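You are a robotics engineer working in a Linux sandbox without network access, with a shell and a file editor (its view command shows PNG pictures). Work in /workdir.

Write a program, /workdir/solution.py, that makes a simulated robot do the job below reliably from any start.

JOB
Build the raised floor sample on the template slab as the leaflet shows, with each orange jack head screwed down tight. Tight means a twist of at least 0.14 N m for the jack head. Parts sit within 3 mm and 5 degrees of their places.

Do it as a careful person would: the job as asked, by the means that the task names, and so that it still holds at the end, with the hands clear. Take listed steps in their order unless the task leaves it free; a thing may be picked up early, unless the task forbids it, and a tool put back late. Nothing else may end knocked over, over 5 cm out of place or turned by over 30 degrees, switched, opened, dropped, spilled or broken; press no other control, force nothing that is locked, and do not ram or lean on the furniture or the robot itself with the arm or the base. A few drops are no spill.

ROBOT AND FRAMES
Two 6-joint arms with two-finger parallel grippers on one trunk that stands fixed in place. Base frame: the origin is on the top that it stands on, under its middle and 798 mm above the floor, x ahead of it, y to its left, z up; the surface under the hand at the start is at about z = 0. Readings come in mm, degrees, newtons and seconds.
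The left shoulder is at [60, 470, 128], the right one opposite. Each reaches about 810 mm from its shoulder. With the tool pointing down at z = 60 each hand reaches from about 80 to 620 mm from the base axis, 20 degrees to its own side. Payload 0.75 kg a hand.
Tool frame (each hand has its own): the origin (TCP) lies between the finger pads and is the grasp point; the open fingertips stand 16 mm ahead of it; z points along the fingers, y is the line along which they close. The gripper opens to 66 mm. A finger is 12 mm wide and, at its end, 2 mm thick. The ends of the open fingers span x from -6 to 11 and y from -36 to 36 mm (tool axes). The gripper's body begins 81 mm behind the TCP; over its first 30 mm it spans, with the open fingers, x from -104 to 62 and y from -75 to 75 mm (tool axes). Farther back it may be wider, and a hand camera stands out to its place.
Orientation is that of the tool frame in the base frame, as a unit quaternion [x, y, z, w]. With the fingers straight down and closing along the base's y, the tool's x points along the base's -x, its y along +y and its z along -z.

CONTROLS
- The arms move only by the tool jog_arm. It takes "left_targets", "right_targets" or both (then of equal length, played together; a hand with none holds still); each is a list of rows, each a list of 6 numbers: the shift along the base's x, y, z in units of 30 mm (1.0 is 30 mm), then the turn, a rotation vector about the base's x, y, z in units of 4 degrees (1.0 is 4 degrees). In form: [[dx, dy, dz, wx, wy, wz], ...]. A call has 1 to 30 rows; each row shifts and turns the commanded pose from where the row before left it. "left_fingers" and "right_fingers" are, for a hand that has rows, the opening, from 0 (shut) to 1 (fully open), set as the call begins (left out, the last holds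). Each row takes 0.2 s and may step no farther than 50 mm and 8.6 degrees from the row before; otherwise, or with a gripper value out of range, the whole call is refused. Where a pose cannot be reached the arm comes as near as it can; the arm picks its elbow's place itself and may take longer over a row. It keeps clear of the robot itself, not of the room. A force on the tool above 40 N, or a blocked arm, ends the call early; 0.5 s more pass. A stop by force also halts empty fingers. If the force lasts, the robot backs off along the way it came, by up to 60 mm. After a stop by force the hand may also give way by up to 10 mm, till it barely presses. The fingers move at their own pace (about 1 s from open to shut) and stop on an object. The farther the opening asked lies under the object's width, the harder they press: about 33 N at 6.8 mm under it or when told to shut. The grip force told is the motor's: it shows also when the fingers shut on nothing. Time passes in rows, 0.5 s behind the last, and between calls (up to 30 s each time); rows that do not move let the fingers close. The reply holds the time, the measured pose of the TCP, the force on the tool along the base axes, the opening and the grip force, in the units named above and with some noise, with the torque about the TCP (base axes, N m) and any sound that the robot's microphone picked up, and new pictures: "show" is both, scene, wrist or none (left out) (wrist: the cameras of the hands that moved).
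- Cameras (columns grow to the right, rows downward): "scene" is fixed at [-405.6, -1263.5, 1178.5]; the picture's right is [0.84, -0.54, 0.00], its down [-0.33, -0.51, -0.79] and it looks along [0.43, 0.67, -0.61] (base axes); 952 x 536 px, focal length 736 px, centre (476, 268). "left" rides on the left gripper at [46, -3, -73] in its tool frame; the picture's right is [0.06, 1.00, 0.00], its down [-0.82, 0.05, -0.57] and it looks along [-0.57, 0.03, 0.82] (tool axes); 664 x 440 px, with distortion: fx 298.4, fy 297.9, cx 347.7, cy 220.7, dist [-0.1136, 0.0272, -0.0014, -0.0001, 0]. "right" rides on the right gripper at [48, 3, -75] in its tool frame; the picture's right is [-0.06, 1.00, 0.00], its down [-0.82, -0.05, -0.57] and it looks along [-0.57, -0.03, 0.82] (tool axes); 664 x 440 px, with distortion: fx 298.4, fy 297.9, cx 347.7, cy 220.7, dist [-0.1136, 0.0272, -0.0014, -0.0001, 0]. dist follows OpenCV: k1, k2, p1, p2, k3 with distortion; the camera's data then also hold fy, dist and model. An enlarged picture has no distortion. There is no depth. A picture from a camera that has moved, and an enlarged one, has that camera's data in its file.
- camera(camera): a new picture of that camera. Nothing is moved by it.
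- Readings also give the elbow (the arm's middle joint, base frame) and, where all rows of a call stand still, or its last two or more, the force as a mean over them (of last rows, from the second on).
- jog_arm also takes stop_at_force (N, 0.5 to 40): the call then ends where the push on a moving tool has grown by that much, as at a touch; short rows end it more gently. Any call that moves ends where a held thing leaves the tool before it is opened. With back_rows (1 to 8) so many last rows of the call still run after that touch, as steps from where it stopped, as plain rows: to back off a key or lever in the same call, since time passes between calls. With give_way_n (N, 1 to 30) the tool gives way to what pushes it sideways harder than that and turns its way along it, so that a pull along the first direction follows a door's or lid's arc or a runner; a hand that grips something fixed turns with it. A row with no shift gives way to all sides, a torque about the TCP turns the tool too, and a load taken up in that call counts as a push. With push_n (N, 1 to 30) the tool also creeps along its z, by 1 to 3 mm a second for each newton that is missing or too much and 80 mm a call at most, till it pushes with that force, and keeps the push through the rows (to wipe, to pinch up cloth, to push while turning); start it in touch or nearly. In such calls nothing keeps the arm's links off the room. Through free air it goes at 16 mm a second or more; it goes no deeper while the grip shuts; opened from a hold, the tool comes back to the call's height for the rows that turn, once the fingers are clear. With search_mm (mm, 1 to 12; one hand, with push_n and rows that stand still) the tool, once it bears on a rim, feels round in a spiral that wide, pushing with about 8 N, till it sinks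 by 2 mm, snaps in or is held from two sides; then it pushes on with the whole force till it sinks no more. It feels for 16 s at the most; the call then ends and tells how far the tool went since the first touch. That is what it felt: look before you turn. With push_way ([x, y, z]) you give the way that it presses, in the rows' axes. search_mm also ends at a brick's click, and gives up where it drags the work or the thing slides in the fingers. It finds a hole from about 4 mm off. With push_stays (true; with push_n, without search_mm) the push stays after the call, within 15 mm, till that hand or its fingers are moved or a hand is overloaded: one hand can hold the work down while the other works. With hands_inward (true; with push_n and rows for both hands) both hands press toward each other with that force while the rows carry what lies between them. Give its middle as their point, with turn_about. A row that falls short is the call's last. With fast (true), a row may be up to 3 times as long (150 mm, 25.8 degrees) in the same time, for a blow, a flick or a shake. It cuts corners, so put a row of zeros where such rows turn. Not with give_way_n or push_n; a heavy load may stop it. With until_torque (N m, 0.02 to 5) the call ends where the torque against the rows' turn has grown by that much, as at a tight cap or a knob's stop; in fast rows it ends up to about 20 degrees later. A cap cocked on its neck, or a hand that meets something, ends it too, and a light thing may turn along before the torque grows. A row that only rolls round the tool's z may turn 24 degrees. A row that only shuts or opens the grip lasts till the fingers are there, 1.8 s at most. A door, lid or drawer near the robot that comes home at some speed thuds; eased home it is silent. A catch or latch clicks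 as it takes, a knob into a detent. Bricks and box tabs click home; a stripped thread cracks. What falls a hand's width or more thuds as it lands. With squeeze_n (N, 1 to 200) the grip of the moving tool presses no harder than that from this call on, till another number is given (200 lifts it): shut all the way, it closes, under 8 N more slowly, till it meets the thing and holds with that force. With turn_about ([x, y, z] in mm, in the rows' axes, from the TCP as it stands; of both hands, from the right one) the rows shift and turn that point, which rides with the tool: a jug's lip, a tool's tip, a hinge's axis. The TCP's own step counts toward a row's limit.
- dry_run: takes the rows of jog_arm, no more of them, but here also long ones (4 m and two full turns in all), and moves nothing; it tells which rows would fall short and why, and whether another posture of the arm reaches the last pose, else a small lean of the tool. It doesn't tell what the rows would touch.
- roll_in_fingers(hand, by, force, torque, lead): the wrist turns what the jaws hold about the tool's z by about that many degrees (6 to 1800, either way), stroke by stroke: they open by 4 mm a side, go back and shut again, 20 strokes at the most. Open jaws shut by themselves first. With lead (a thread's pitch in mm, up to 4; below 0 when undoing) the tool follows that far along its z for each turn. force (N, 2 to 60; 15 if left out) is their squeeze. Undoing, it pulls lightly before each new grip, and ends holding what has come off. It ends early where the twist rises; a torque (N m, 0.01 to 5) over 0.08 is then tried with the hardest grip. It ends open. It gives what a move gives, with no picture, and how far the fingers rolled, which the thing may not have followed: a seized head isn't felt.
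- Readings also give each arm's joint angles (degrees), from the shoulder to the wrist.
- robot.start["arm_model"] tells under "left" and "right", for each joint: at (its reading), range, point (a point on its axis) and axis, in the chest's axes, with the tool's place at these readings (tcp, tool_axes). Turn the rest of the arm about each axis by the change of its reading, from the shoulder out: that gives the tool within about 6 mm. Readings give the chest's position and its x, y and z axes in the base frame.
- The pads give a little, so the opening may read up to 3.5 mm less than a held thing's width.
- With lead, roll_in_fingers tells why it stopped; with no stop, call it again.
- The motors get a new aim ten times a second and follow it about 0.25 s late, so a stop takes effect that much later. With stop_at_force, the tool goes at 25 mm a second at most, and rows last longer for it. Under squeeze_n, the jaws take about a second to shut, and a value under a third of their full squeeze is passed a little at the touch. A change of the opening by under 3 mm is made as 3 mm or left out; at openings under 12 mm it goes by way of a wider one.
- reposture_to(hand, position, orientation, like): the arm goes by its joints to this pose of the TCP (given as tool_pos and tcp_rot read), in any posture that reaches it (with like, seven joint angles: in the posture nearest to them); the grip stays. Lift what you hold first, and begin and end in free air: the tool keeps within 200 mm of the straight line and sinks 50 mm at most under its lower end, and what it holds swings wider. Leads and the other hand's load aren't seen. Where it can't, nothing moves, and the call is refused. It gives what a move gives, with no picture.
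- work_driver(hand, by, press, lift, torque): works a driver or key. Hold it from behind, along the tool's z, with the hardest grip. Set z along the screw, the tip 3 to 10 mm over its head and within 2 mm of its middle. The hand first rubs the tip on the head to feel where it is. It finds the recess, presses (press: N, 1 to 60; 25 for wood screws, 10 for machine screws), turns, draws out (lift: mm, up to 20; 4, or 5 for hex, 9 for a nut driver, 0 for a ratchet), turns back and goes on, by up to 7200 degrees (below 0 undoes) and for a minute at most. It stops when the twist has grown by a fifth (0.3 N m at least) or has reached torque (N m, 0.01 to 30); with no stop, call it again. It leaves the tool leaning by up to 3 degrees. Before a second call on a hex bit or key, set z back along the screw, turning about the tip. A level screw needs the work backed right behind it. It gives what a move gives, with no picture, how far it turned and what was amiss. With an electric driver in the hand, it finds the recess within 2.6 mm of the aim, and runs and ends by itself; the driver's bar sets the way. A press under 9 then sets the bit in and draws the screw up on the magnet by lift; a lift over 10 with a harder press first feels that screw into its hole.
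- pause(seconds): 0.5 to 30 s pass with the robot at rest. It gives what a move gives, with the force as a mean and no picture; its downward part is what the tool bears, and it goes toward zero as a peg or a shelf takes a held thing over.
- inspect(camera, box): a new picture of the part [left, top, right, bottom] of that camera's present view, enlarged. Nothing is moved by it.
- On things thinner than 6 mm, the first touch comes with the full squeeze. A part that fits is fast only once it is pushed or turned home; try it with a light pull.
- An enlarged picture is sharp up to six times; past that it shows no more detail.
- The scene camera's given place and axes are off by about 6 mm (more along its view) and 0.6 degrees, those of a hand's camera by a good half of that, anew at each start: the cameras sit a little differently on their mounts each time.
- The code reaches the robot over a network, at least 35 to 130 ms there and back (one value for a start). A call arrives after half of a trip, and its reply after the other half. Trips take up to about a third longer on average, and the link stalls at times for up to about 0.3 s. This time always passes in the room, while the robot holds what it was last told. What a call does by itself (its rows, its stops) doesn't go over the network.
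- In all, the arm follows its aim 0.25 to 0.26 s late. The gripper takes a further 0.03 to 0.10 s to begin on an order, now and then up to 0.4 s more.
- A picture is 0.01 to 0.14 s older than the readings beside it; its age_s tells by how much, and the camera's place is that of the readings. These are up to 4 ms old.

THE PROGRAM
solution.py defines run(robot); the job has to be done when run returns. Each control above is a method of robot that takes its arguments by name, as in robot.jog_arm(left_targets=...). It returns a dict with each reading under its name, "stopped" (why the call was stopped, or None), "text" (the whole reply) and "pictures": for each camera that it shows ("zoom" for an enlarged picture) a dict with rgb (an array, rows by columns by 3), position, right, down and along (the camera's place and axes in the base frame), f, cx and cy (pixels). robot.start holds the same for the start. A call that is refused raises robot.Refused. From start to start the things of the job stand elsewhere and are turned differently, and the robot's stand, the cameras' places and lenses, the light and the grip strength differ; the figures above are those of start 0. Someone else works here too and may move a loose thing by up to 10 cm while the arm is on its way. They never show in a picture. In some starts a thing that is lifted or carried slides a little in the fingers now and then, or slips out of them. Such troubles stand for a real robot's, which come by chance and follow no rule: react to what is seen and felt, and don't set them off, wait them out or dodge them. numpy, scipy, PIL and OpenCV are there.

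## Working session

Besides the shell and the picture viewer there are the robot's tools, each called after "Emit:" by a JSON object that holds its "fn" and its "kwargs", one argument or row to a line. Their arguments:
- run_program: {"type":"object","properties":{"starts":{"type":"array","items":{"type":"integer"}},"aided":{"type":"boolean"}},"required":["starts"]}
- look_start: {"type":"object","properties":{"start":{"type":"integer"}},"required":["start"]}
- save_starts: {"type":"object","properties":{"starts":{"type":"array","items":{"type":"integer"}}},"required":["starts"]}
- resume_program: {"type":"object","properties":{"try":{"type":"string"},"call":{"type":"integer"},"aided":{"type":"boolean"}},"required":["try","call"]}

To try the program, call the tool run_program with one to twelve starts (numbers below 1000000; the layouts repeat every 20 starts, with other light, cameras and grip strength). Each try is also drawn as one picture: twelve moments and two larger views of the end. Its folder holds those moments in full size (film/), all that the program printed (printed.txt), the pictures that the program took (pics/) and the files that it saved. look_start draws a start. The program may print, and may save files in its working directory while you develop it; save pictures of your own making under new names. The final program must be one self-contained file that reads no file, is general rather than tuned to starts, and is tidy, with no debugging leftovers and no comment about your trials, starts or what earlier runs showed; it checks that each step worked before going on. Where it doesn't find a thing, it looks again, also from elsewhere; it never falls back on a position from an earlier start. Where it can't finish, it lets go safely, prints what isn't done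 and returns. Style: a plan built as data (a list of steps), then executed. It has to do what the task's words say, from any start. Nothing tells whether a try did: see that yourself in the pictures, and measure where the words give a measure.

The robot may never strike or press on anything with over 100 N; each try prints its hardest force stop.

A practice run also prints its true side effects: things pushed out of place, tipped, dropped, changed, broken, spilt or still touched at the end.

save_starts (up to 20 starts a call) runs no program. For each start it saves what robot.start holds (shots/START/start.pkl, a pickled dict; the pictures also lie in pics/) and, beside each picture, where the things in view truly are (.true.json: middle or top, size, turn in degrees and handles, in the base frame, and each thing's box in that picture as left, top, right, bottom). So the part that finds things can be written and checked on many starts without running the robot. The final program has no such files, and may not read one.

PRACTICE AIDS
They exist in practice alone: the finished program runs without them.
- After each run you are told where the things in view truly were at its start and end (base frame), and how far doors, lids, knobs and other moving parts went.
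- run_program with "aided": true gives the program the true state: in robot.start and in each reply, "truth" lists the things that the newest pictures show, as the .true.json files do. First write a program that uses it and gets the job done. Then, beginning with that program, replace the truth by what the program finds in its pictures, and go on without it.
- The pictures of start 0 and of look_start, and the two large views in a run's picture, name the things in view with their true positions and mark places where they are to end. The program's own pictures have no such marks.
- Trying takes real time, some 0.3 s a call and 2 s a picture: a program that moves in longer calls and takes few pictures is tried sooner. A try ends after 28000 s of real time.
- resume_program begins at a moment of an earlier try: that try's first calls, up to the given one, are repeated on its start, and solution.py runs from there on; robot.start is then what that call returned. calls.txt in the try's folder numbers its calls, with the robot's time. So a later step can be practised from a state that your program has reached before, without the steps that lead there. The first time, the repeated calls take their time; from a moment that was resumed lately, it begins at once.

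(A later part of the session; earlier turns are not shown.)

```bash
cd /workdir; cat src/d_search.py; cat src/c_parts.py
```

```text
# ---------------------------------------------------------------- finding things in a picture

CELL = 2.5
TABLE = np.array([(0.0, -720.0), (720.0, 720.0)])


def paint(canvas, low, points, value):
    """Fill the outline of the points on a map whose first cell lies at low."""
    cells = np.round((points[:, 1::-1] - low[::-1]) / CELL * 8).astype(np.int32)
    cv2.fillConvexPoly(canvas, cv2.convexHull(cells), float(value), shift=3)


class Relief:
    """The heights of some bodies over the table, each grown sideways by the margin."""

    def __init__(self, bodies, margin=0.0):
        self.heights = np.zeros(((TABLE[1] - TABLE[0]) / CELL).astype(int), np.float32)
        for corners in sorted((apply(T, solid.corners) for solids, T in bodies for solid in solids),
                              key=lambda corners: corners[:, 2].max()):
            paint(self.heights, TABLE[0], corners, corners[:, 2].max())
        size = 2 * int(margin / CELL) + 1
        self.heights = cv2.dilate(self.heights, cv2.getStructuringElement(cv2.MORPH_ELLIPSE, (size, size)))
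        self.levels = np.unique(self.heights)

    def under(self, points):
        cells = np.clip(np.round((points[..., :2] - TABLE[0]) / CELL), 0, np.array(self.heights.shape) - 1).astype(int)
        return self.heights[cells[..., 0], cells[..., 1]]

    def clearance(self, points):
        return float((points[..., 2] - self.under(points)).min())


def evidence(view, material, known, ground, low, high, level):
    """A map of the view on a level: which way the colour comes nearer to the material's, and how near it is.

    It is blank where a known body is seen, and has no slope along the edges that the ground accounts for.
    """
    grid = np.stack(np.meshgrid(*(np.arange(a, b, CELL) for a, b in zip(low, high)), [level], indexing="ij"), -1)
    pixels = view.project(grid[:, :, 0])
    rgb = view.sample(np.clip(pixels, -1, 2000))
    unlike = np.linalg.norm(tone(rgb) - TONES[material], axis=2)
    if material == WALNUT:      # pine is near it in tone, but yellowish
        unlike += 0.25 * np.clip((rgb[..., 0] - rgb[..., 2]) / 30, 0, 1) * (1 - redness(rgb))
    slope = -np.dstack(np.gradient(cv2.GaussianBlur(unlike, (0, 0), 0.8)))
    slope /= np.linalg.norm(slope, axis=2, keepdims=True) + 0.02
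    coarse = pixels[::2, ::2]
    free, behind = view.inside(coarse), np.full(coarse.shape[:2], UNKNOWN)
    _, behind[free], _, owner = cast(known + ground, view.eye, view.rays(coarse[free]))
    free[free] = ~view.hidden(coarse[free]) & ~np.isin(owner, range(len(known)))
    plain = ndimage.maximum_filter(behind, 3) == ndimage.minimum_filter(behind, 3)
    masks = np.kron(np.dstack([free & plain, free & plain, free]), np.ones((2, 2, 1)))[:len(pixels), :pixels.shape[1]]
    return (np.dstack([slope, np.clip(1.5 - unlike / 0.4, -1, 1)]) * masks).astype(np.float32)


def stencil(kind, T, eye, level, centre, half):
    """What the evidence around the centre is like if a thing of the kind lies at T."""
    mask = np.zeros((2 * half + 1, 2 * half + 1), np.float32)
    for solid in kind.solids:
        rays = apply(T, solid.corners) - eye
        paint(mask, centre[:2] - half * CELL, eye + rays * (level - eye[2]) / rays[:, 2:], 1)
    slope = np.dstack(np.gradient(cv2.GaussianBlur(mask, (0, 0), 0.8)))
    rim, area = max(np.linalg.norm(slope, axis=2).sum(), 1), max(mask.sum(), 1)
    return np.dstack([0.7 * slope / rim, 0.3 * mask / area]).astype(np.float32)


@dataclass(eq=False)
class Find:
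    """A pose at which a thing may lie, with how well its outline and its edges suit the picture."""
    kind: Kind
    T: np.ndarray
    likeness: float
    support: float = 0.0

    @property
    def middle(self):
        return apply(self.T, self.kind.middle)

    @property
    def score(self):
        return (self.likeness + self.support) / 2 - (0.05 if tilt_of(self.T) > 30 else 0.0)


def refit(views, kind, T, others, shift, turn, spin, reach):
    """Fit one thing, starting from T; it may be shifted, tilted and spun by about so much."""
    spread = [shift] * 3 + [turn, turn, 0.01 if kind.round and tilt_of(T) < 20 else spin]
    found = fit(views, [(kind.solids, T)], others, spread, apply(T, kind.middle), reach, 4)
    return found.M @ T, found.support * min(found.count / 15, 1)


def likeliest(fits):
    return max(fits, key=lambda pair: pair[1])


def search(view, kind, known, ground, area, most, expected=None, least=0.45, floor=MAT_HEIGHT, askew=False):
    """Find things of a kind within the area, no lower than the floor; if askew, they may also lean on others.

    The known bodies are passed over; the ground bears things.
    """
    step = min(np.degrees(8 / kind.radius), 18)
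    yaws = [0] if kind.round else np.arange(0, kind.symmetry - step / 2, step)
    half, play, level = int(1.3 * kind.radius / CELL) + 3, 8, floor + kind.face
    rim = half + play
    field = evidence(view, kind.material, known, ground, area[0] - rim * CELL, area[1] + (rim + 1) * CELL, level)
    relief = Relief(known + ground)

    def place(cell):
        return np.r_[area[0] + CELL * cell, level]

    def along_sight(point, z):
        return view.eye + (point - view.eye) * (z - view.eye[2]) / (point[2] - view.eye[2])

    def alighted(T, cell):
        """The resting pose T on the line of sight through the cell, as low as the things under it allow."""
        for z in np.unique(np.maximum(relief.levels, floor)):
            there = shifted(T, np.r_[along_sight(place(cell), z + apply(T, kind.middle)[2])[:2], z])
            core = apply(there, kind.core)
            if z > 130 or (relief.under(core) <= np.maximum(z, core[:, 2] - kind.middle[2])).all():
                break
        return there

    def scores(T, cell):
        patch = field[cell[0]:cell[0] + 2 * rim + 1, cell[1]:cell[1] + 2 * rim + 1]
        return cv2.matchTemplate(patch, stencil(kind, T, view.eye, level, place(cell), half), cv2.TM_CCORR)

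    def matched(cell, tumble, yaws):
        """The best match near the cell for a way of lying."""
        table = np.array([scores(alighted(kind.resting(tumble, yaw), cell), cell) for yaw in yaws])
        best, *offset = np.unravel_index(table.argmax(), table.shape)
        return Find(kind, alighted(kind.resting(tumble, yaws[best]), cell + offset - play), float(table.max()))

    def fitted(guess):
        T, support = refit([view], kind, guess.T, known + ground, *((10, 7, 10, 11) if askew else (5, 3, 8, 9)))
        cell = cell_of(T)
        return Find(kind, T, float(scores(T, cell)[play - 1:play + 2, play - 1:play + 2].max()), support)

    def cell_of(T):
        cell = np.round((along_sight(apply(T, kind.middle), level)[:2] - area[0]) / CELL).astype(int)
        return np.clip(cell, 0, np.array(field.shape[:2]) - 2 * rim - 1)

    blurred = cv2.GaussianBlur(field, (0, 0), 1.0)
    rough = np.max([cv2.matchTemplate(blurred, stencil(kind, kind.resting(yaw=yaw), UP * 1e5, 0, np.zeros(3), half),
                                      cv2.TM_CCORR) for yaw in yaws], axis=0)[play:-play, play:-play]
    peaks = np.argwhere((rough == ndimage.maximum_filter(rough, int(1.2 * kind.radius / CELL))) & (rough > least / 2))
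    finds = [] if expected is None else [fitted(Find(kind, expected, 0.0))]
    for cell in sorted(peaks, key=lambda cell: -rough[tuple(cell)])[:most]:
        guesses = [matched(cell, (0, 0, 0), yaws)]
        if guesses[0].likeness < least - 0.15:
            continue
        tried = [fitted(guess) for guess in guesses if guess.likeness > least]
        if not any(find.score > 0.75 for find in tried):
            around = yaw_of(guesses[0].T) + np.arange(-28, 29, 4)
            around = np.r_[around, around + 180] if kind.long else np.arange(0, 360, step)
            guesses += [matched(cell, tumble, around) for tumble in kind.tumbles + kind.leanings * askew]
            best = sorted(guesses, key=lambda guess: -guess.likeness)[:3]
            tried += [fitted(guess) for guess in best if guess is not guesses[0]
                      and guess.likeness > max(least, best[0].likeness - (0.08 if askew else 0.03))]
        finds += sorted(tried, key=lambda find: -find.score)[:3 if askew else 1]
    return sorted(finds, key=lambda find: -find.score)

# Each model stands on z = 0 with its long side along x; the slab's origin is the middle of its top.
POCKETS = [(x, y) for x in (-60.0, 60.0) for y in (-95.0, 95.0)]
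POCKET_DEPTH, POCKET_HALF, SLAB_HEIGHT, MAT_HEIGHT = 6.0, 30.65, 26.0, 9.0
FINGERTIP = np.array([4.1, 0.0, 15.7])


def lattice(x, y, z):
    return np.array(list(itertools.product(*(np.linspace(a, b, 1 + int(np.ceil((b - a) / 14))) for a, b in (x, y, z)))))


def slab_solids(length=138.9, width=103.85):
    xs = np.array([-width, -60 - POCKET_HALF, -60 + POCKET_HALF, 60 - POCKET_HALF, 60 + POCKET_HALF, width])
    ys = np.array([-length, -95 - POCKET_HALF, -95 + POCKET_HALF, 95 - POCKET_HALF, 95 + POCKET_HALF, length])
    z = (-POCKET_DEPTH, 0)
    return ([box((-105, 105), (-140, 140), (-SLAB_HEIGHT, -POCKET_DEPTH), CONCRETE)]
            + [box(x, (-length, length), z, PINE) for x in xs.reshape(3, 2)]
            + [box(x, y, z, PINE) for x in xs[1:5].reshape(2, 2) for y in ys.reshape(3, 2)])


def hole(x, r, z):
    return Round(x, 0, r, z - 0.05, z + 0.02, HOLE)


def finger_wedges(opening, length, margin=0.0, taper=0.265):
    """The ends of both fingers in the tool frame, grown by the margin."""
    return [Block([(x, side * (opening / 2 + y), FINGERTIP[2] + margin - back) for back in (0, length)
                   for x in (FINGERTIP[0] - 4.9 - 0.17 * back - margin, FINGERTIP[0] + 4.9 + 0.255 * back + margin)
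                   for y in (-margin, 1.85 + taper * back + margin)], FINGER) for side in (-1, 1)]


def finger_cover(opening, margin=2.0):
    """Solids that cover all that the hand's camera sees of the fingers."""
    return finger_wedges(opening, 84, margin) + [
        Block([(x + margin, side * (opening / 2 + y), z) for y in (-margin, 30)
               for x, z in ((18, -30), (27, -42), (35, -54), (31, -68), (0, -68))], FINGER) for side in (-1, 1)]


@dataclass(eq=False)
class Kind:
    """A kind of thing: how it looks, how it may lie, how it is held and how it joins the others."""
    name: str
    solids: list
    material: int
    symmetry: float             # a turn about its own z that leaves it as it was
    face: float                 # the height of its broadest outline
    tumbles: tuple = ()         # turns that bring it from upright into its other resting poses
    leanings: tuple = ()        # ... and into those that it may come to after a fall
    width: float = 0.0          # between the fingers
    hold: float = 0.0           # the height at which it is taken ...
    pad: tuple = (0, 0, 0)      # ... by this point of the fingers
    offsets: tuple = ((0, 0),)  # how far from its middle, and how much higher, it may be taken
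    lean: float = 45.0          # how far the hand may lean over it
    steady: float = 10.0        # the tilt from which it falls back on its base
    depth: float = 0.0          # how far it slides into its seat
    push: float = 3.5           # the force at which it counts as down
    drop: float = 2.0           # how much of that may be left when the fingers open
    slack: float = 15.0         # how much wider they open then
    sockets: tuple = ((0, 0, 0),)   # its points that come to lie on pegs of the layer below
    pegs: tuple = ()

    def __post_init__(self):
        self.corners = np.vstack([solid.corners for solid in self.solids])
        self.middle = (self.corners.min(0) + self.corners.max(0)) / 2
        self.core = np.vstack([self.middle + 0.35 * (self.corners - self.middle), self.middle])
        self.bulk = lattice(*zip(self.corners.min(0), self.corners.max(0)))
        self.radius = np.linalg.norm(self.corners - self.middle, axis=1).max()
        self.turns = [flat(0, 0, 0, yaw) for yaw in np.arange(0, 360, self.symmetry)]
        self.round, self.long = self.symmetry < 90, self.symmetry > 90

    def resting(self, tumble=(0, 0, 0), yaw=0.0):
        """Its pose when it lies on z = 0 with its middle over the origin."""
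        R = rot((0, 0, yaw)) @ rot(tumble)
        return pose(np.r_[-(R @ self.middle)[:2], -(self.corners @ R[2]).min()], R)

    def like(self, T, other):
        """Of the poses that look the same as T, the one turned most like the other."""
        R = T[:3, :3].T @ other[:3, :3]
        angle = np.degrees(np.arctan2(R[1, 0] - R[0, 1], R[0, 0] + R[1, 1]))
        return T @ flat(0, 0, 0, angle if self.round else angle - wrap(angle, self.symmetry))


SLAB = Kind("slab", slab_solids(), PINE, symmetry=180, face=SLAB_HEIGHT,
            pegs=tuple((x, y, -POCKET_DEPTH) for x, y in POCKETS))
FOOT = Kind("jack foot", [box((-30, 30), (-30, 30), (0, 4), BLACK), Round(0, 0, 21, 4, 39.8, BLACK),
                          hole(0, 15.2, 39.8)],
            BLACK, symmetry=90, face=10, tumbles=((0, 104, 0),),
            leanings=((0, 25, 0), (18, 18, 0), (0, 50, 0), (35, 35, 0), (0, 75, 0)),
            width=41, hold=26, steady=35, depth=POCKET_DEPTH, pegs=((0, 0, 33),))
HEAD = Kind("jack head", [Round(0, 0, r, z0, z1, ORANGE) for r, z0, z1 in
                          ((13.3, 1, 20.5), (26.1, 20.5, 33), (25.1, 33, 34), (6, 34, 48), (4, 51.9, 52))],
            ORANGE, symmetry=30, face=28, tumbles=((0, 57, 0), (0, 90, 0), (0, 138, 0)),
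            leanings=((0, 25, 0), (0, 180, 0)),
            width=51.5, hold=27, depth=7, drop=2.5, pegs=((0, 0, 34),))
BATTEN = Kind("batten", [box((-125, 125), (-18, 18), (0, 29.6), PINE), hole(-95, 6.75, 29.6), hole(95, 6.75, 29.6),
                         Round(-28.5, 0, 4, 29.6, 42.6, PINE, False), Round(28.5, 0, 4, 29.6, 42.6, PINE, False)],
              PINE, symmetry=180, face=22, tumbles=((90, 0, 0), (137, 0, 0)), steady=42,
              leanings=((0, 15, 0), (0, 32, 0), (0, 50, 0), (28, 0, 0)),
              width=35.5, hold=17, pad=(2, 0, 4), offsets=((0, 0), (-15, 0), (-45, 0), (0, 14)), lean=30,
              depth=18, push=7, drop=3, sockets=((-95, 0, 0), (95, 0, 0)), pegs=((-28.5, 0, 30), (28.5, 0, 30)))
BOARD = Kind("floorboard", [box((-88, 88), (-27.5, 27.5), (0, 14.6), WALNUT),
                            hole(-60, 4.4, 14.6), hole(60, 4.4, 14.6)],
             WALNUT, symmetry=180, face=12, steady=60,
             leanings=((0, 15, 0), (0, 32, 0), (0, 50, 0), (0, 65, 0), (28, 0, 0), (55, 0, 0), (30, 35, 0)),
             width=54, hold=11, pad=(4, 0, 12), offsets=((0, 0), (-15, 0), (-30, 0), (-45, 0), (-60, 0)), lean=38,
             depth=14, push=5, drop=10, slack=7, sockets=((-60, 0, 0), (60, 0, 0)))
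LAYERS = [SLAB, FOOT, HEAD, BATTEN, BOARD]
THREAD_PITCH, THREAD_LENGTH = 4.0, 12.4

# What the slab lies on and the leaflet that stands behind it, in the slab's frame.
GROUND = [box((-150, 450), (-430, 430), (-35, -26), TEAL), box((-400, 900), (-700, 900), (-60, -35), BENCH, False)]
LEAFLET = [box((243 + 0.4 * z, 440), (-210, 210), (-26, z - 6), UNKNOWN, False) for z in range(0, 260, 20)]
```

```bash
cd /workdir; cat src/d_fit.py; cat src/g_plan.py
```

```text
# ---------------------------------------------------------------- fitting models to pictures


def redness(rgb):
    """Of a warm colour, 1 if it is reddish and 0 if it is yellowish; neither shade nor glare changes it."""
    r, g, b = np.moveaxis(rgb, -1, 0)
    return np.clip(5 - 10 * (g - b) / np.maximum(r - b, 1), 0, 1)


def tone(rgb):
    """Colour as two log ratios, which shade hardly changes, and a lightly weighted log brightness.

    Light that bleaches a reddish face is taken off first, and the red that the camera has cut is put back.
    """
    (r, g, b), reddish = np.moveaxis(rgb, -1, 0), redness(rgb)
    r = r + reddish * np.maximum(r - 200, 0) ** 2 / 40
    glare = reddish * np.maximum(np.minimum(r - 150, (b - 0.19 * r) / 0.81), 0)
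    r, g, b = np.log(np.maximum([r, g, b] - glare, 0) + 14.0)
    return np.stack([r - g, b - g, 0.25 * np.log(rgb + 14.0).mean(-1)], -1)


TONES = tone(COLOURS)


class View:
    """A picture without distortion, and the pose T of its camera."""

    def __init__(self, picture, gains=1.0):
        self.f, self.centre = picture["f"], np.array([picture["cx"], picture["cy"]]) - 0.5
        axes = np.c_[picture["right"], picture["down"], picture["along"]]
        self.T = pose(picture["position"], Rotation.from_matrix(axes).as_matrix())
        self.image = cv2.GaussianBlur((picture["rgb"] * gains).astype(np.float32), (0, 0), 1.0)
        self.size = np.array(self.image.shape[1::-1])
        self.blind = []

    @property
    def eye(self):
        return self.T[:3, 3]

    def project(self, points):
        local = apply(inv(self.T), points)
        return self.centre + self.f * local[..., :2] / np.maximum(local[..., 2:], 1e-3)

    def rays(self, pixels):
        xy = (np.asarray(pixels, float) - self.centre) / self.f
        return unit(np.concatenate([xy, np.ones_like(xy[..., :1])], -1)) @ self.T[:3, :3].T

    def on_level(self, pixels, z):
        rays = self.rays(pixels)
        return self.eye + rays * (z - self.eye[2]) / np.minimum(rays[..., 2:], -1e-3)

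    def inside(self, pixels, margin=4):
        return ((pixels > margin) & (pixels < self.size - 1 - margin)).all(-1)

    def sample(self, pixels):
        grid = pixels.astype(np.float32)
        colours = cv2.remap(self.image, grid[..., 0], grid[..., 1], cv2.INTER_CUBIC, borderMode=cv2.BORDER_REPLICATE)
        return np.maximum(colours, 0)

    def hidden(self, pixels):
        """Which pixels the hand covers; its solids are kept in the camera's frame."""
        return cast([(solids, self.T @ T) for solids, T in self.blind], self.eye, self.rays(pixels))[3] >= 0


@dataclass
class Edges:
    """Points where a model should show an edge in a view, and the edges found across each of them."""
    view: View
    points: np.ndarray
    across: np.ndarray
    start: np.ndarray
    worth: np.ndarray
    offsets: np.ndarray
    merits: np.ndarray


def find_edges(view, bodies, others, reach, spacing):
    """Look up to reach pixels to either side of every visible edge of the bodies."""
    points, along = [np.zeros((0, 3))], [np.zeros((0, 3))]
    for solids, T in bodies:
        eye = apply(inv(T), view.eye)
        for solid in solids:
            for p, d in solid.outline(eye, spacing / view.f):
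                points.append(apply(T, p))
                along.append(d @ T[:3, :3].T)
    points, along = np.vstack(points), np.vstack(along)
    pixels = view.project(points)
    keep = view.inside(pixels) & ((points - view.eye) @ view.T[:3, 2] > 20)
    points, along, pixels = points[keep], along[keep], pixels[keep]
    along = unit(view.project(points + 0.1 * along) - pixels)
    across = np.c_[-along[:, 1], along[:, 0]]
    distance = np.linalg.norm(points - view.eye, axis=1)
    sides = [cast(bodies + others, view.eye, view.rays(pixels + s * across)) for s in (-0.2, 0.2, -2.5, 2.5)]
    (d0, m0, n0, _), (d1, m1, n1, _) = sides[:2]
    near = 0.5 + 4 * np.sqrt(distance / view.f)
    keep = (np.abs(np.minimum(d0, d1) - distance) < near) & ~view.hidden(pixels)
    with np.errstate(invalid="ignore"):
        keep &= (m0 != m1) | ((n0 * n1).sum(1) < 0.7) | (np.abs(d0 - d1) > near)
    alone = np.all([(a[1] == b[1]) & ((a[2] * b[2]).sum(1) > 0.5) for a, b in zip(sides[:2], sides[2:])], axis=0)
    if not keep.any():
        return None
    points, pixels, along, across, m0, m1, alone = (a[keep] for a in (points, pixels, along, across, m0, m1, alone))
    span = np.arange(-int(reach) - 4, int(reach) + 5)
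    line = pixels[:, None] + span[:, None] * across[:, None]
    profile = sum(view.sample(line + s * along[:, None]) for s in (-2.0, 0.0, 2.0)) / 3
    slope = np.linalg.norm(profile[:, 2:] - profile[:, :-2], axis=2)
    before, here, after = slope[:, 1:-3], slope[:, 2:-2], slope[:, 3:-1]
    peak = (here >= before) & (here > after) & view.inside(line[:, 3:-3], 2)
    offsets = span[3:-3] + 0.5 * (before - after) / np.minimum(before - 2 * here + after, -1e-6) * peak
    tones = tone(profile)
    change = tones[:, 6:] - tones[:, :-6]
    wanted = TONES[m1] - TONES[m0]
    contrast = np.linalg.norm(wanted, axis=1)
    agreement = np.maximum((change * unit(wanted)[:, None]).sum(2), 0)
    coloured = (np.minimum(agreement / np.minimum(0.5 * contrast + 1e-6, 0.25)[:, None], 1)
                * agreement / (np.linalg.norm(change, axis=2) + 1e-6))
    crease = (contrast < 0.13) | (m0 == UNKNOWN) | (m1 == UNKNOWN)
    strength = here / (here + 0.04 * profile[:, 3:-3].mean(2) + 3)
    tinted = np.isin([m0, m1], (PINE, CONCRETE)).all(0)     # concrete in the shade of pine takes on its colour
    coloured = np.maximum(coloured, 0.4 * tinted[:, None] * strength ** 2)
    merits = peak * strength ** 2 * np.where(crease[:, None], 0.4, coloured)
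    best = np.argsort(-merits, axis=1)[:, :5]
    return Edges(view, points, across, pixels, np.where(crease, 0.4, 1.0) * np.where(alone, 1.0, 0.15),
                 np.take_along_axis(offsets, best, 1), np.take_along_axis(merits, best, 1))


def edge_terms(edges, M, pivot, width):
    """For the model moved by M: each point's way to its edge, the trust in it and its derivative."""
    view, points = edges.view, apply(M, edges.points)
    pixels = view.project(points)
    ways = edges.offsets - ((pixels - edges.start) * edges.across).sum(1)[:, None]
    weights = edges.merits * np.exp(-0.5 * (ways / width) ** 2)
    total = weights.sum(1)
    way = (weights * ways).sum(1) / (total + 1e-12)
    gradient = np.c_[view.f * edges.across, -((pixels - view.centre) * edges.across).sum(1)] @ view.T[:3, :3].T
    gradient /= ((points - view.eye) @ view.T[:3, 2])[:, None]
    return way, total / (total + 0.12), np.c_[gradient, np.radians(np.cross(points - pivot, gradient))]


@dataclass
class Fit:
    """The motion that lays a model on the pictures, and how well they bear it out."""
    M: np.ndarray
    support: float
    count: float
    information: np.ndarray


def fit(views, bodies, others, spread, pivot, reach, spacing=6.0):
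    """Move the bodies as one, within the given spread (shifts, then turns about the pivot), onto their edges.

    reach is how far from its place in the pictures the model may start, in mm at the bodies.
    """
    prior = np.diag(1.0 / np.square(spread))
    M, found, information = np.eye(4), [], np.zeros((6, 6))
    scales = [view.f / norm(view.eye - bodies[0][1][:3, 3]) for view in views]
    widest = max(reach * max(scales), 4.0)
    stages = max(2, int(np.ceil(np.log(widest / 1.5) / np.log(3))))
    ladder = np.geomspace(widest, 1.5, stages + 1)
    for wide, narrow in zip(ladder, ladder[1:]):
        moved = [(solids, M @ T) for solids, T in bodies]
        found = [(find_edges(view, moved, others, max(1.3 * wide * scale / max(scales), 4), spacing), scale)
                 for view, scale in zip(views, scales)]
        found = [(edges, scale / max(scales)) for edges, scale in found if edges]
        if not found:
            return Fit(M, 0.0, 0.0, information)
        further = np.eye(4)
        for width in np.geomspace(0.7 * wide, 0.6 * narrow, 7):
            centre = apply(further @ M, pivot)
            information, pull = np.zeros((6, 6)), np.zeros(6)
            for edges, share in found:
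                own = max(width * share, 0.9)
                way, trust, J = edge_terms(edges, further, centre, own)
                weighted = J.T * trust * edges.worth / (1.5 * own) ** 2
                information, pull = information + weighted @ J, pull + weighted @ way
            so_far = np.r_[centre - pivot, rotvec(further @ M)]
            further = motion(np.linalg.solve(information + prior, pull - prior @ so_far), centre) @ further
        M = further @ M
    trust = np.concatenate([edge_terms(edges, further, pivot, 1.3)[1] for edges, _ in found])
    weight = np.concatenate([edges.worth for edges, _ in found])
    return Fit(M, float(trust @ weight / weight.sum()), float(trust @ weight), information)



# ---------------------------------------------------------------- choosing how to hold things

HOVER, HEADROOM, GAP, NARROW_GAP = 55.0, 25.0, 7.5, 3.8
CLUTTER_HEIGHT, CLEAR_WIDTH, SHOULDER_RADIUS = 58.0, 470.0, 115.0


# Points on the gripper's body, its camera and the wrist, in the tool frame.
HAND_BODY = np.vstack([lattice((-104, 62), (-75, 75), (z, z)) for z in (-81, -111)]
                      + [lattice((x, x), (-24, 24), (z, z)) for x, z in ((63, -61), (76, -80))]
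                      + [lattice((-45, 45), (-45, 45), (-200, -200))])


def finger_points(opening):
    wedges = [wedge.corners.reshape(2, 4, 3) for wedge in finger_wedges(opening, 80, taper=0.5)]
    return np.vstack([tip + s * (root - tip) for tip, root in wedges for s in np.linspace(0, 1, 15) ** 1.5])


def grips(kind):
    """The poses of the tool on an upright part, each with what its offset from the middle costs."""
    return [(pose((along, 0, kind.hold + up), about_y(-lean) @ DOWN) @ pose(-np.array(kind.pad)),
             (along / 15) ** 2 + up / 2)
            for along, up in kind.offsets for lean in np.linspace(-kind.lean, kind.lean, 13)
            if lean >= 0 or not along]


def blindness(T, sight):
    """What it costs that the hand's camera doesn't look along this line."""
    return (1 + unit(T[:2, 0]) @ unit(np.array(sight[:2]))) * min(norm(sight[:2]) / 60, 1.5)


class Judge:
    """Tells what a pose of a hand costs in lean, reach, nearness to things and failures; inf if it can't be taken."""

    def __init__(self, site, kind, *without):
        self.relief, self.bare = (Relief(site.bodies(*without), margin) for margin in (3.0, 0.0))
        self.slab, self.failures = site.slab.T, np.reshape(site.failures, (-1, 4, 4))
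        self.openings = [min(kind.width + 2 * gap, FULL_OPENING) for gap in (GAP, NARROW_GAP)]
        self.fingers = [finger_points(opening) for opening in self.openings]

    def room(self, T):
        """The opening that suits a pose, narrow between near things, and what the nearness costs the fingers."""
        clearance = self.relief.clearance(apply(T, self.fingers[0]))
        if clearance > -4:
            return self.openings[0], max(3 - clearance, 0)
        return self.openings[1], 12 if self.bare.clearance(apply(T, self.fingers[1])) > -4 else np.inf

    def __call__(self, arm, T, rise):
        lean = 180 - tilt_of(T)
        if lean > 52:
            return np.inf
        leeway = arm.leeway(T)
        leeway = min(leeway, arm.leeway(raised(T, rise))) if leeway > 0 else leeway
        if leeway <= 0:
            return np.inf
        points = apply(T, HAND_BODY)
        beside = np.abs(apply(inv(self.slab), points)[:, 1]) > CLEAR_WIDTH
        body = (points[:, 2] - np.maximum(self.relief.under(points), beside * CLUTTER_HEIGHT)).min()
        shoulder = np.linalg.norm((points - arm.shoulder)[:, :2], axis=1).min() - SHOULDER_RADIUS
        if body < 3 or shoulder < -25:
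            return np.inf
        failures = (np.linalg.norm((self.failures - T)[:, :2] / (0.4, 0.4, 0.3, 30), axis=(1, 2)) < 1).sum()
        return ((lean / 15) ** 2 + 40 * T[2, 1] ** 2 + 0.3 * max(15 - leeway, 0) + self.room(T)[1]
                + 0.3 * max(18 - body, 0) + 0.6 * max(-shoulder, 0) + 6 * failures + abs(arm.model.joints(T)[5]) / 300)

    def outlook(self, T):
        """What it costs that the camera looks away from the slab."""
        return blindness(T, self.slab[:3, 3] - T[:3, 3])


@dataclass
class Way:
    """How a part gets to its seat: which arm takes it, by which grip, and the tool's pose at both ends."""
    cost: float
    part: Part = None
    arm: "Arm" = None
    grip: np.ndarray = None
    pick: np.ndarray = None
    put: np.ndarray = None


def cheapest(options):
    return min(options, key=lambda option: option[0])


def picks(site, arms, part, at=None):
    """For each arm and grip, the cost and the pose of the best way to take the part, or to take it at that pose."""
    if at is None:
        at = flat(*part.middle[:2], MAT_HEIGHT + 30) if part.toppled else part.T
    judge = Judge(site, part.kind, part)
    tools = [[at @ turn @ grip for turn in part.kind.turns] for grip, _ in grips(part.kind)]
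    return [cheapest((judge(arm, tool, HOVER - 15) + 0.4 * blindness(tool, part.sight), tool) for tool in ways)
            for arm in arms for ways in tools]


def puts(site, arms, kind, seat, *without):
    """For each arm and grip, the cost and the pose of the best way to hold a part in the seat."""
    judge = Judge(site, kind, *without, *[part for part in site.built() if part.kind is kind is BOARD])
    return [cheapest((judge(arm, tool, kind.depth + 15) + judge.outlook(tool) + cost, tool)
                     for tool in (seat @ turn @ grip for turn in kind.turns))
            for arm in arms for grip, cost in grips(kind)]


def best_way(part, arms, takings, puttings):
    choices = [(arm, grip) for arm in arms for grip, _ in grips(part.kind)]
    return min((Way(taking[0] + putting[0], part, arm, grip, taking[1], putting[1])
                for (arm, grip), taking, putting in zip(choices, takings, puttings)), key=lambda way: way.cost)


def allot(site, arms, kind, places):
    """Share the loose parts out among the places that are still open; returns the way to the first place."""
    parts = site.strays(kind) or site.loose(kind)
    takings = [picks(site, arms, part) for part in parts]
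    puttings = [puts(site, arms, kind, site.seat(kind, place), *parts) for place in places[:len(parts)]]
    ways = [[best_way(part, arms, taking, putting) for part, taking in zip(parts, takings)] for putting in puttings]
    costs = [[min(way.cost, 200 if row is ways[0] else 100) for way in row] for row in ways]
    return ways[0][linear_sum_assignment(costs)[1][0]]


def righting(site, arms, part):
    """The way to take a toppled part so that the hand can stand it up."""
    kind, leans = part.kind, range(-45, 46, 5)
    if kind.long:
        tools = [part.T @ pose(kind.solids[0].centre, rot((roll, 0, 0))) @ turn @ pointing((0, 0, 8), 0, lean)
                 for roll in (-90, 90) for turn in kind.turns for lean in leans]
    else:
        tools = [pointing(apply(part.T, (0, 0, kind.hold)), heading_of(part.T[:3, 2]) + turn, lean)
                 for turn in (0, 180) for lean in leans]
    judge = Judge(site, kind, part)
    return min((Way(judge(arm, tool, HOVER - 15) + ((180 - tilt_of(inv(part.T) @ tool)) / 15) ** 2,
                    part, arm, inv(part.T) @ tool, tool) for arm in arms for tool in tools), key=lambda way: way.cost)


def shifting(site, arms, part):
    """The way to take an upright part only to put it down elsewhere."""
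    takings = picks(site, arms, part)
    return best_way(part, arms, takings, [(0, None)] * len(takings))


def setting_down(site, arm, part, held, onward):
    """The tool's pose for putting a held part on a free piece of the mat, as upright as it can be.

    onward tells what it costs to bring the part from there to its place.
    """
    kind, grip = part.kind, inv(held)
    judge, relief = Judge(site, kind, part), Relief(site.bodies(part), 22.0)
    spots = [site.ground[1] @ flat(x, y, -SLAB_HEIGHT, yaw) for x in range(-90, 201, 30)
             for y in range(-380, 381, 30) for yaw in range(0, 360, 45)]
    spots = [T for T in spots if np.abs(relief.under(apply(T, kind.bulk)) - MAT_HEIGHT).max() < 1]
    lean, hinge = 180 - tilt_of(grip), unit(np.cross(UP, grip[:3, 2]))
    ways = [(kind.resting(hinge * left) @ grip, (left / 20) ** 2 + 20 * (left > kind.steady))
            for left in {max(lean - most, 0) for most in (30, 38, 45, 50)}]
    options = [(*cheapest((judge(arm, tool, 30) + cost + norm(difference(tool, arm.tool)) / 150, tool)
                          for way, cost in ways for tool in [T @ way]), T) for T in spots]
    best = (np.inf, None)
    for cost, tool, T in sorted(options, key=lambda option: option[0]):
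        if cost < best[0] - 2:
            best = cheapest([best, (cost + min(onward(T), 60), tool)])
    return best


def reaching(site, arms, part, point, most_lean):
    """The arm, the first one by choice, and the pose that bring a tool to a point on a part as upright as can be."""
    judge = Judge(site, part.kind, part, *site.built())
    cost, arm, tool = cheapest(
        (judge(arm, tool, 0) + 4 * (lean / most_lean) ** 2 + 0.3 * judge.outlook(tool) + arms.index(arm), arm, tool)
        for arm in arms for lean in np.linspace(0, most_lean, 5) for yaw in range(0, 360, 30)
        for tool in [pointing(point, yaw, lean)])
    if cost == np.inf:
        raise Mishap(f"no hand reaches the {part.kind.name}")
    return arm, tool


def winding(site, arms, part):
    """The arm, its first pose and the angle of the strokes for a jack head; at far reach they are short and lean."""
    judge, point = Judge(site, part.kind, part, *site.built()), apply(part.T, (0, 0, part.kind.hold))
    for (lean, sweep), arm in itertools.product(((0, 300), (3, 120), (6, 120), (10, 100)), arms):
        heading = heading_of(point - arm.shoulder)
        tools = [pointing(point, heading + turn, lean) for turn in np.linspace(sweep / 2, -sweep / 2, 7)]
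        if all(judge(arm, tool, 20) < np.inf and arm.leeway(tool) > 6 for tool in tools):
            return arm, tools[0], sweep
    raise Mishap(f"no hand can turn the {part.kind.name}")
```

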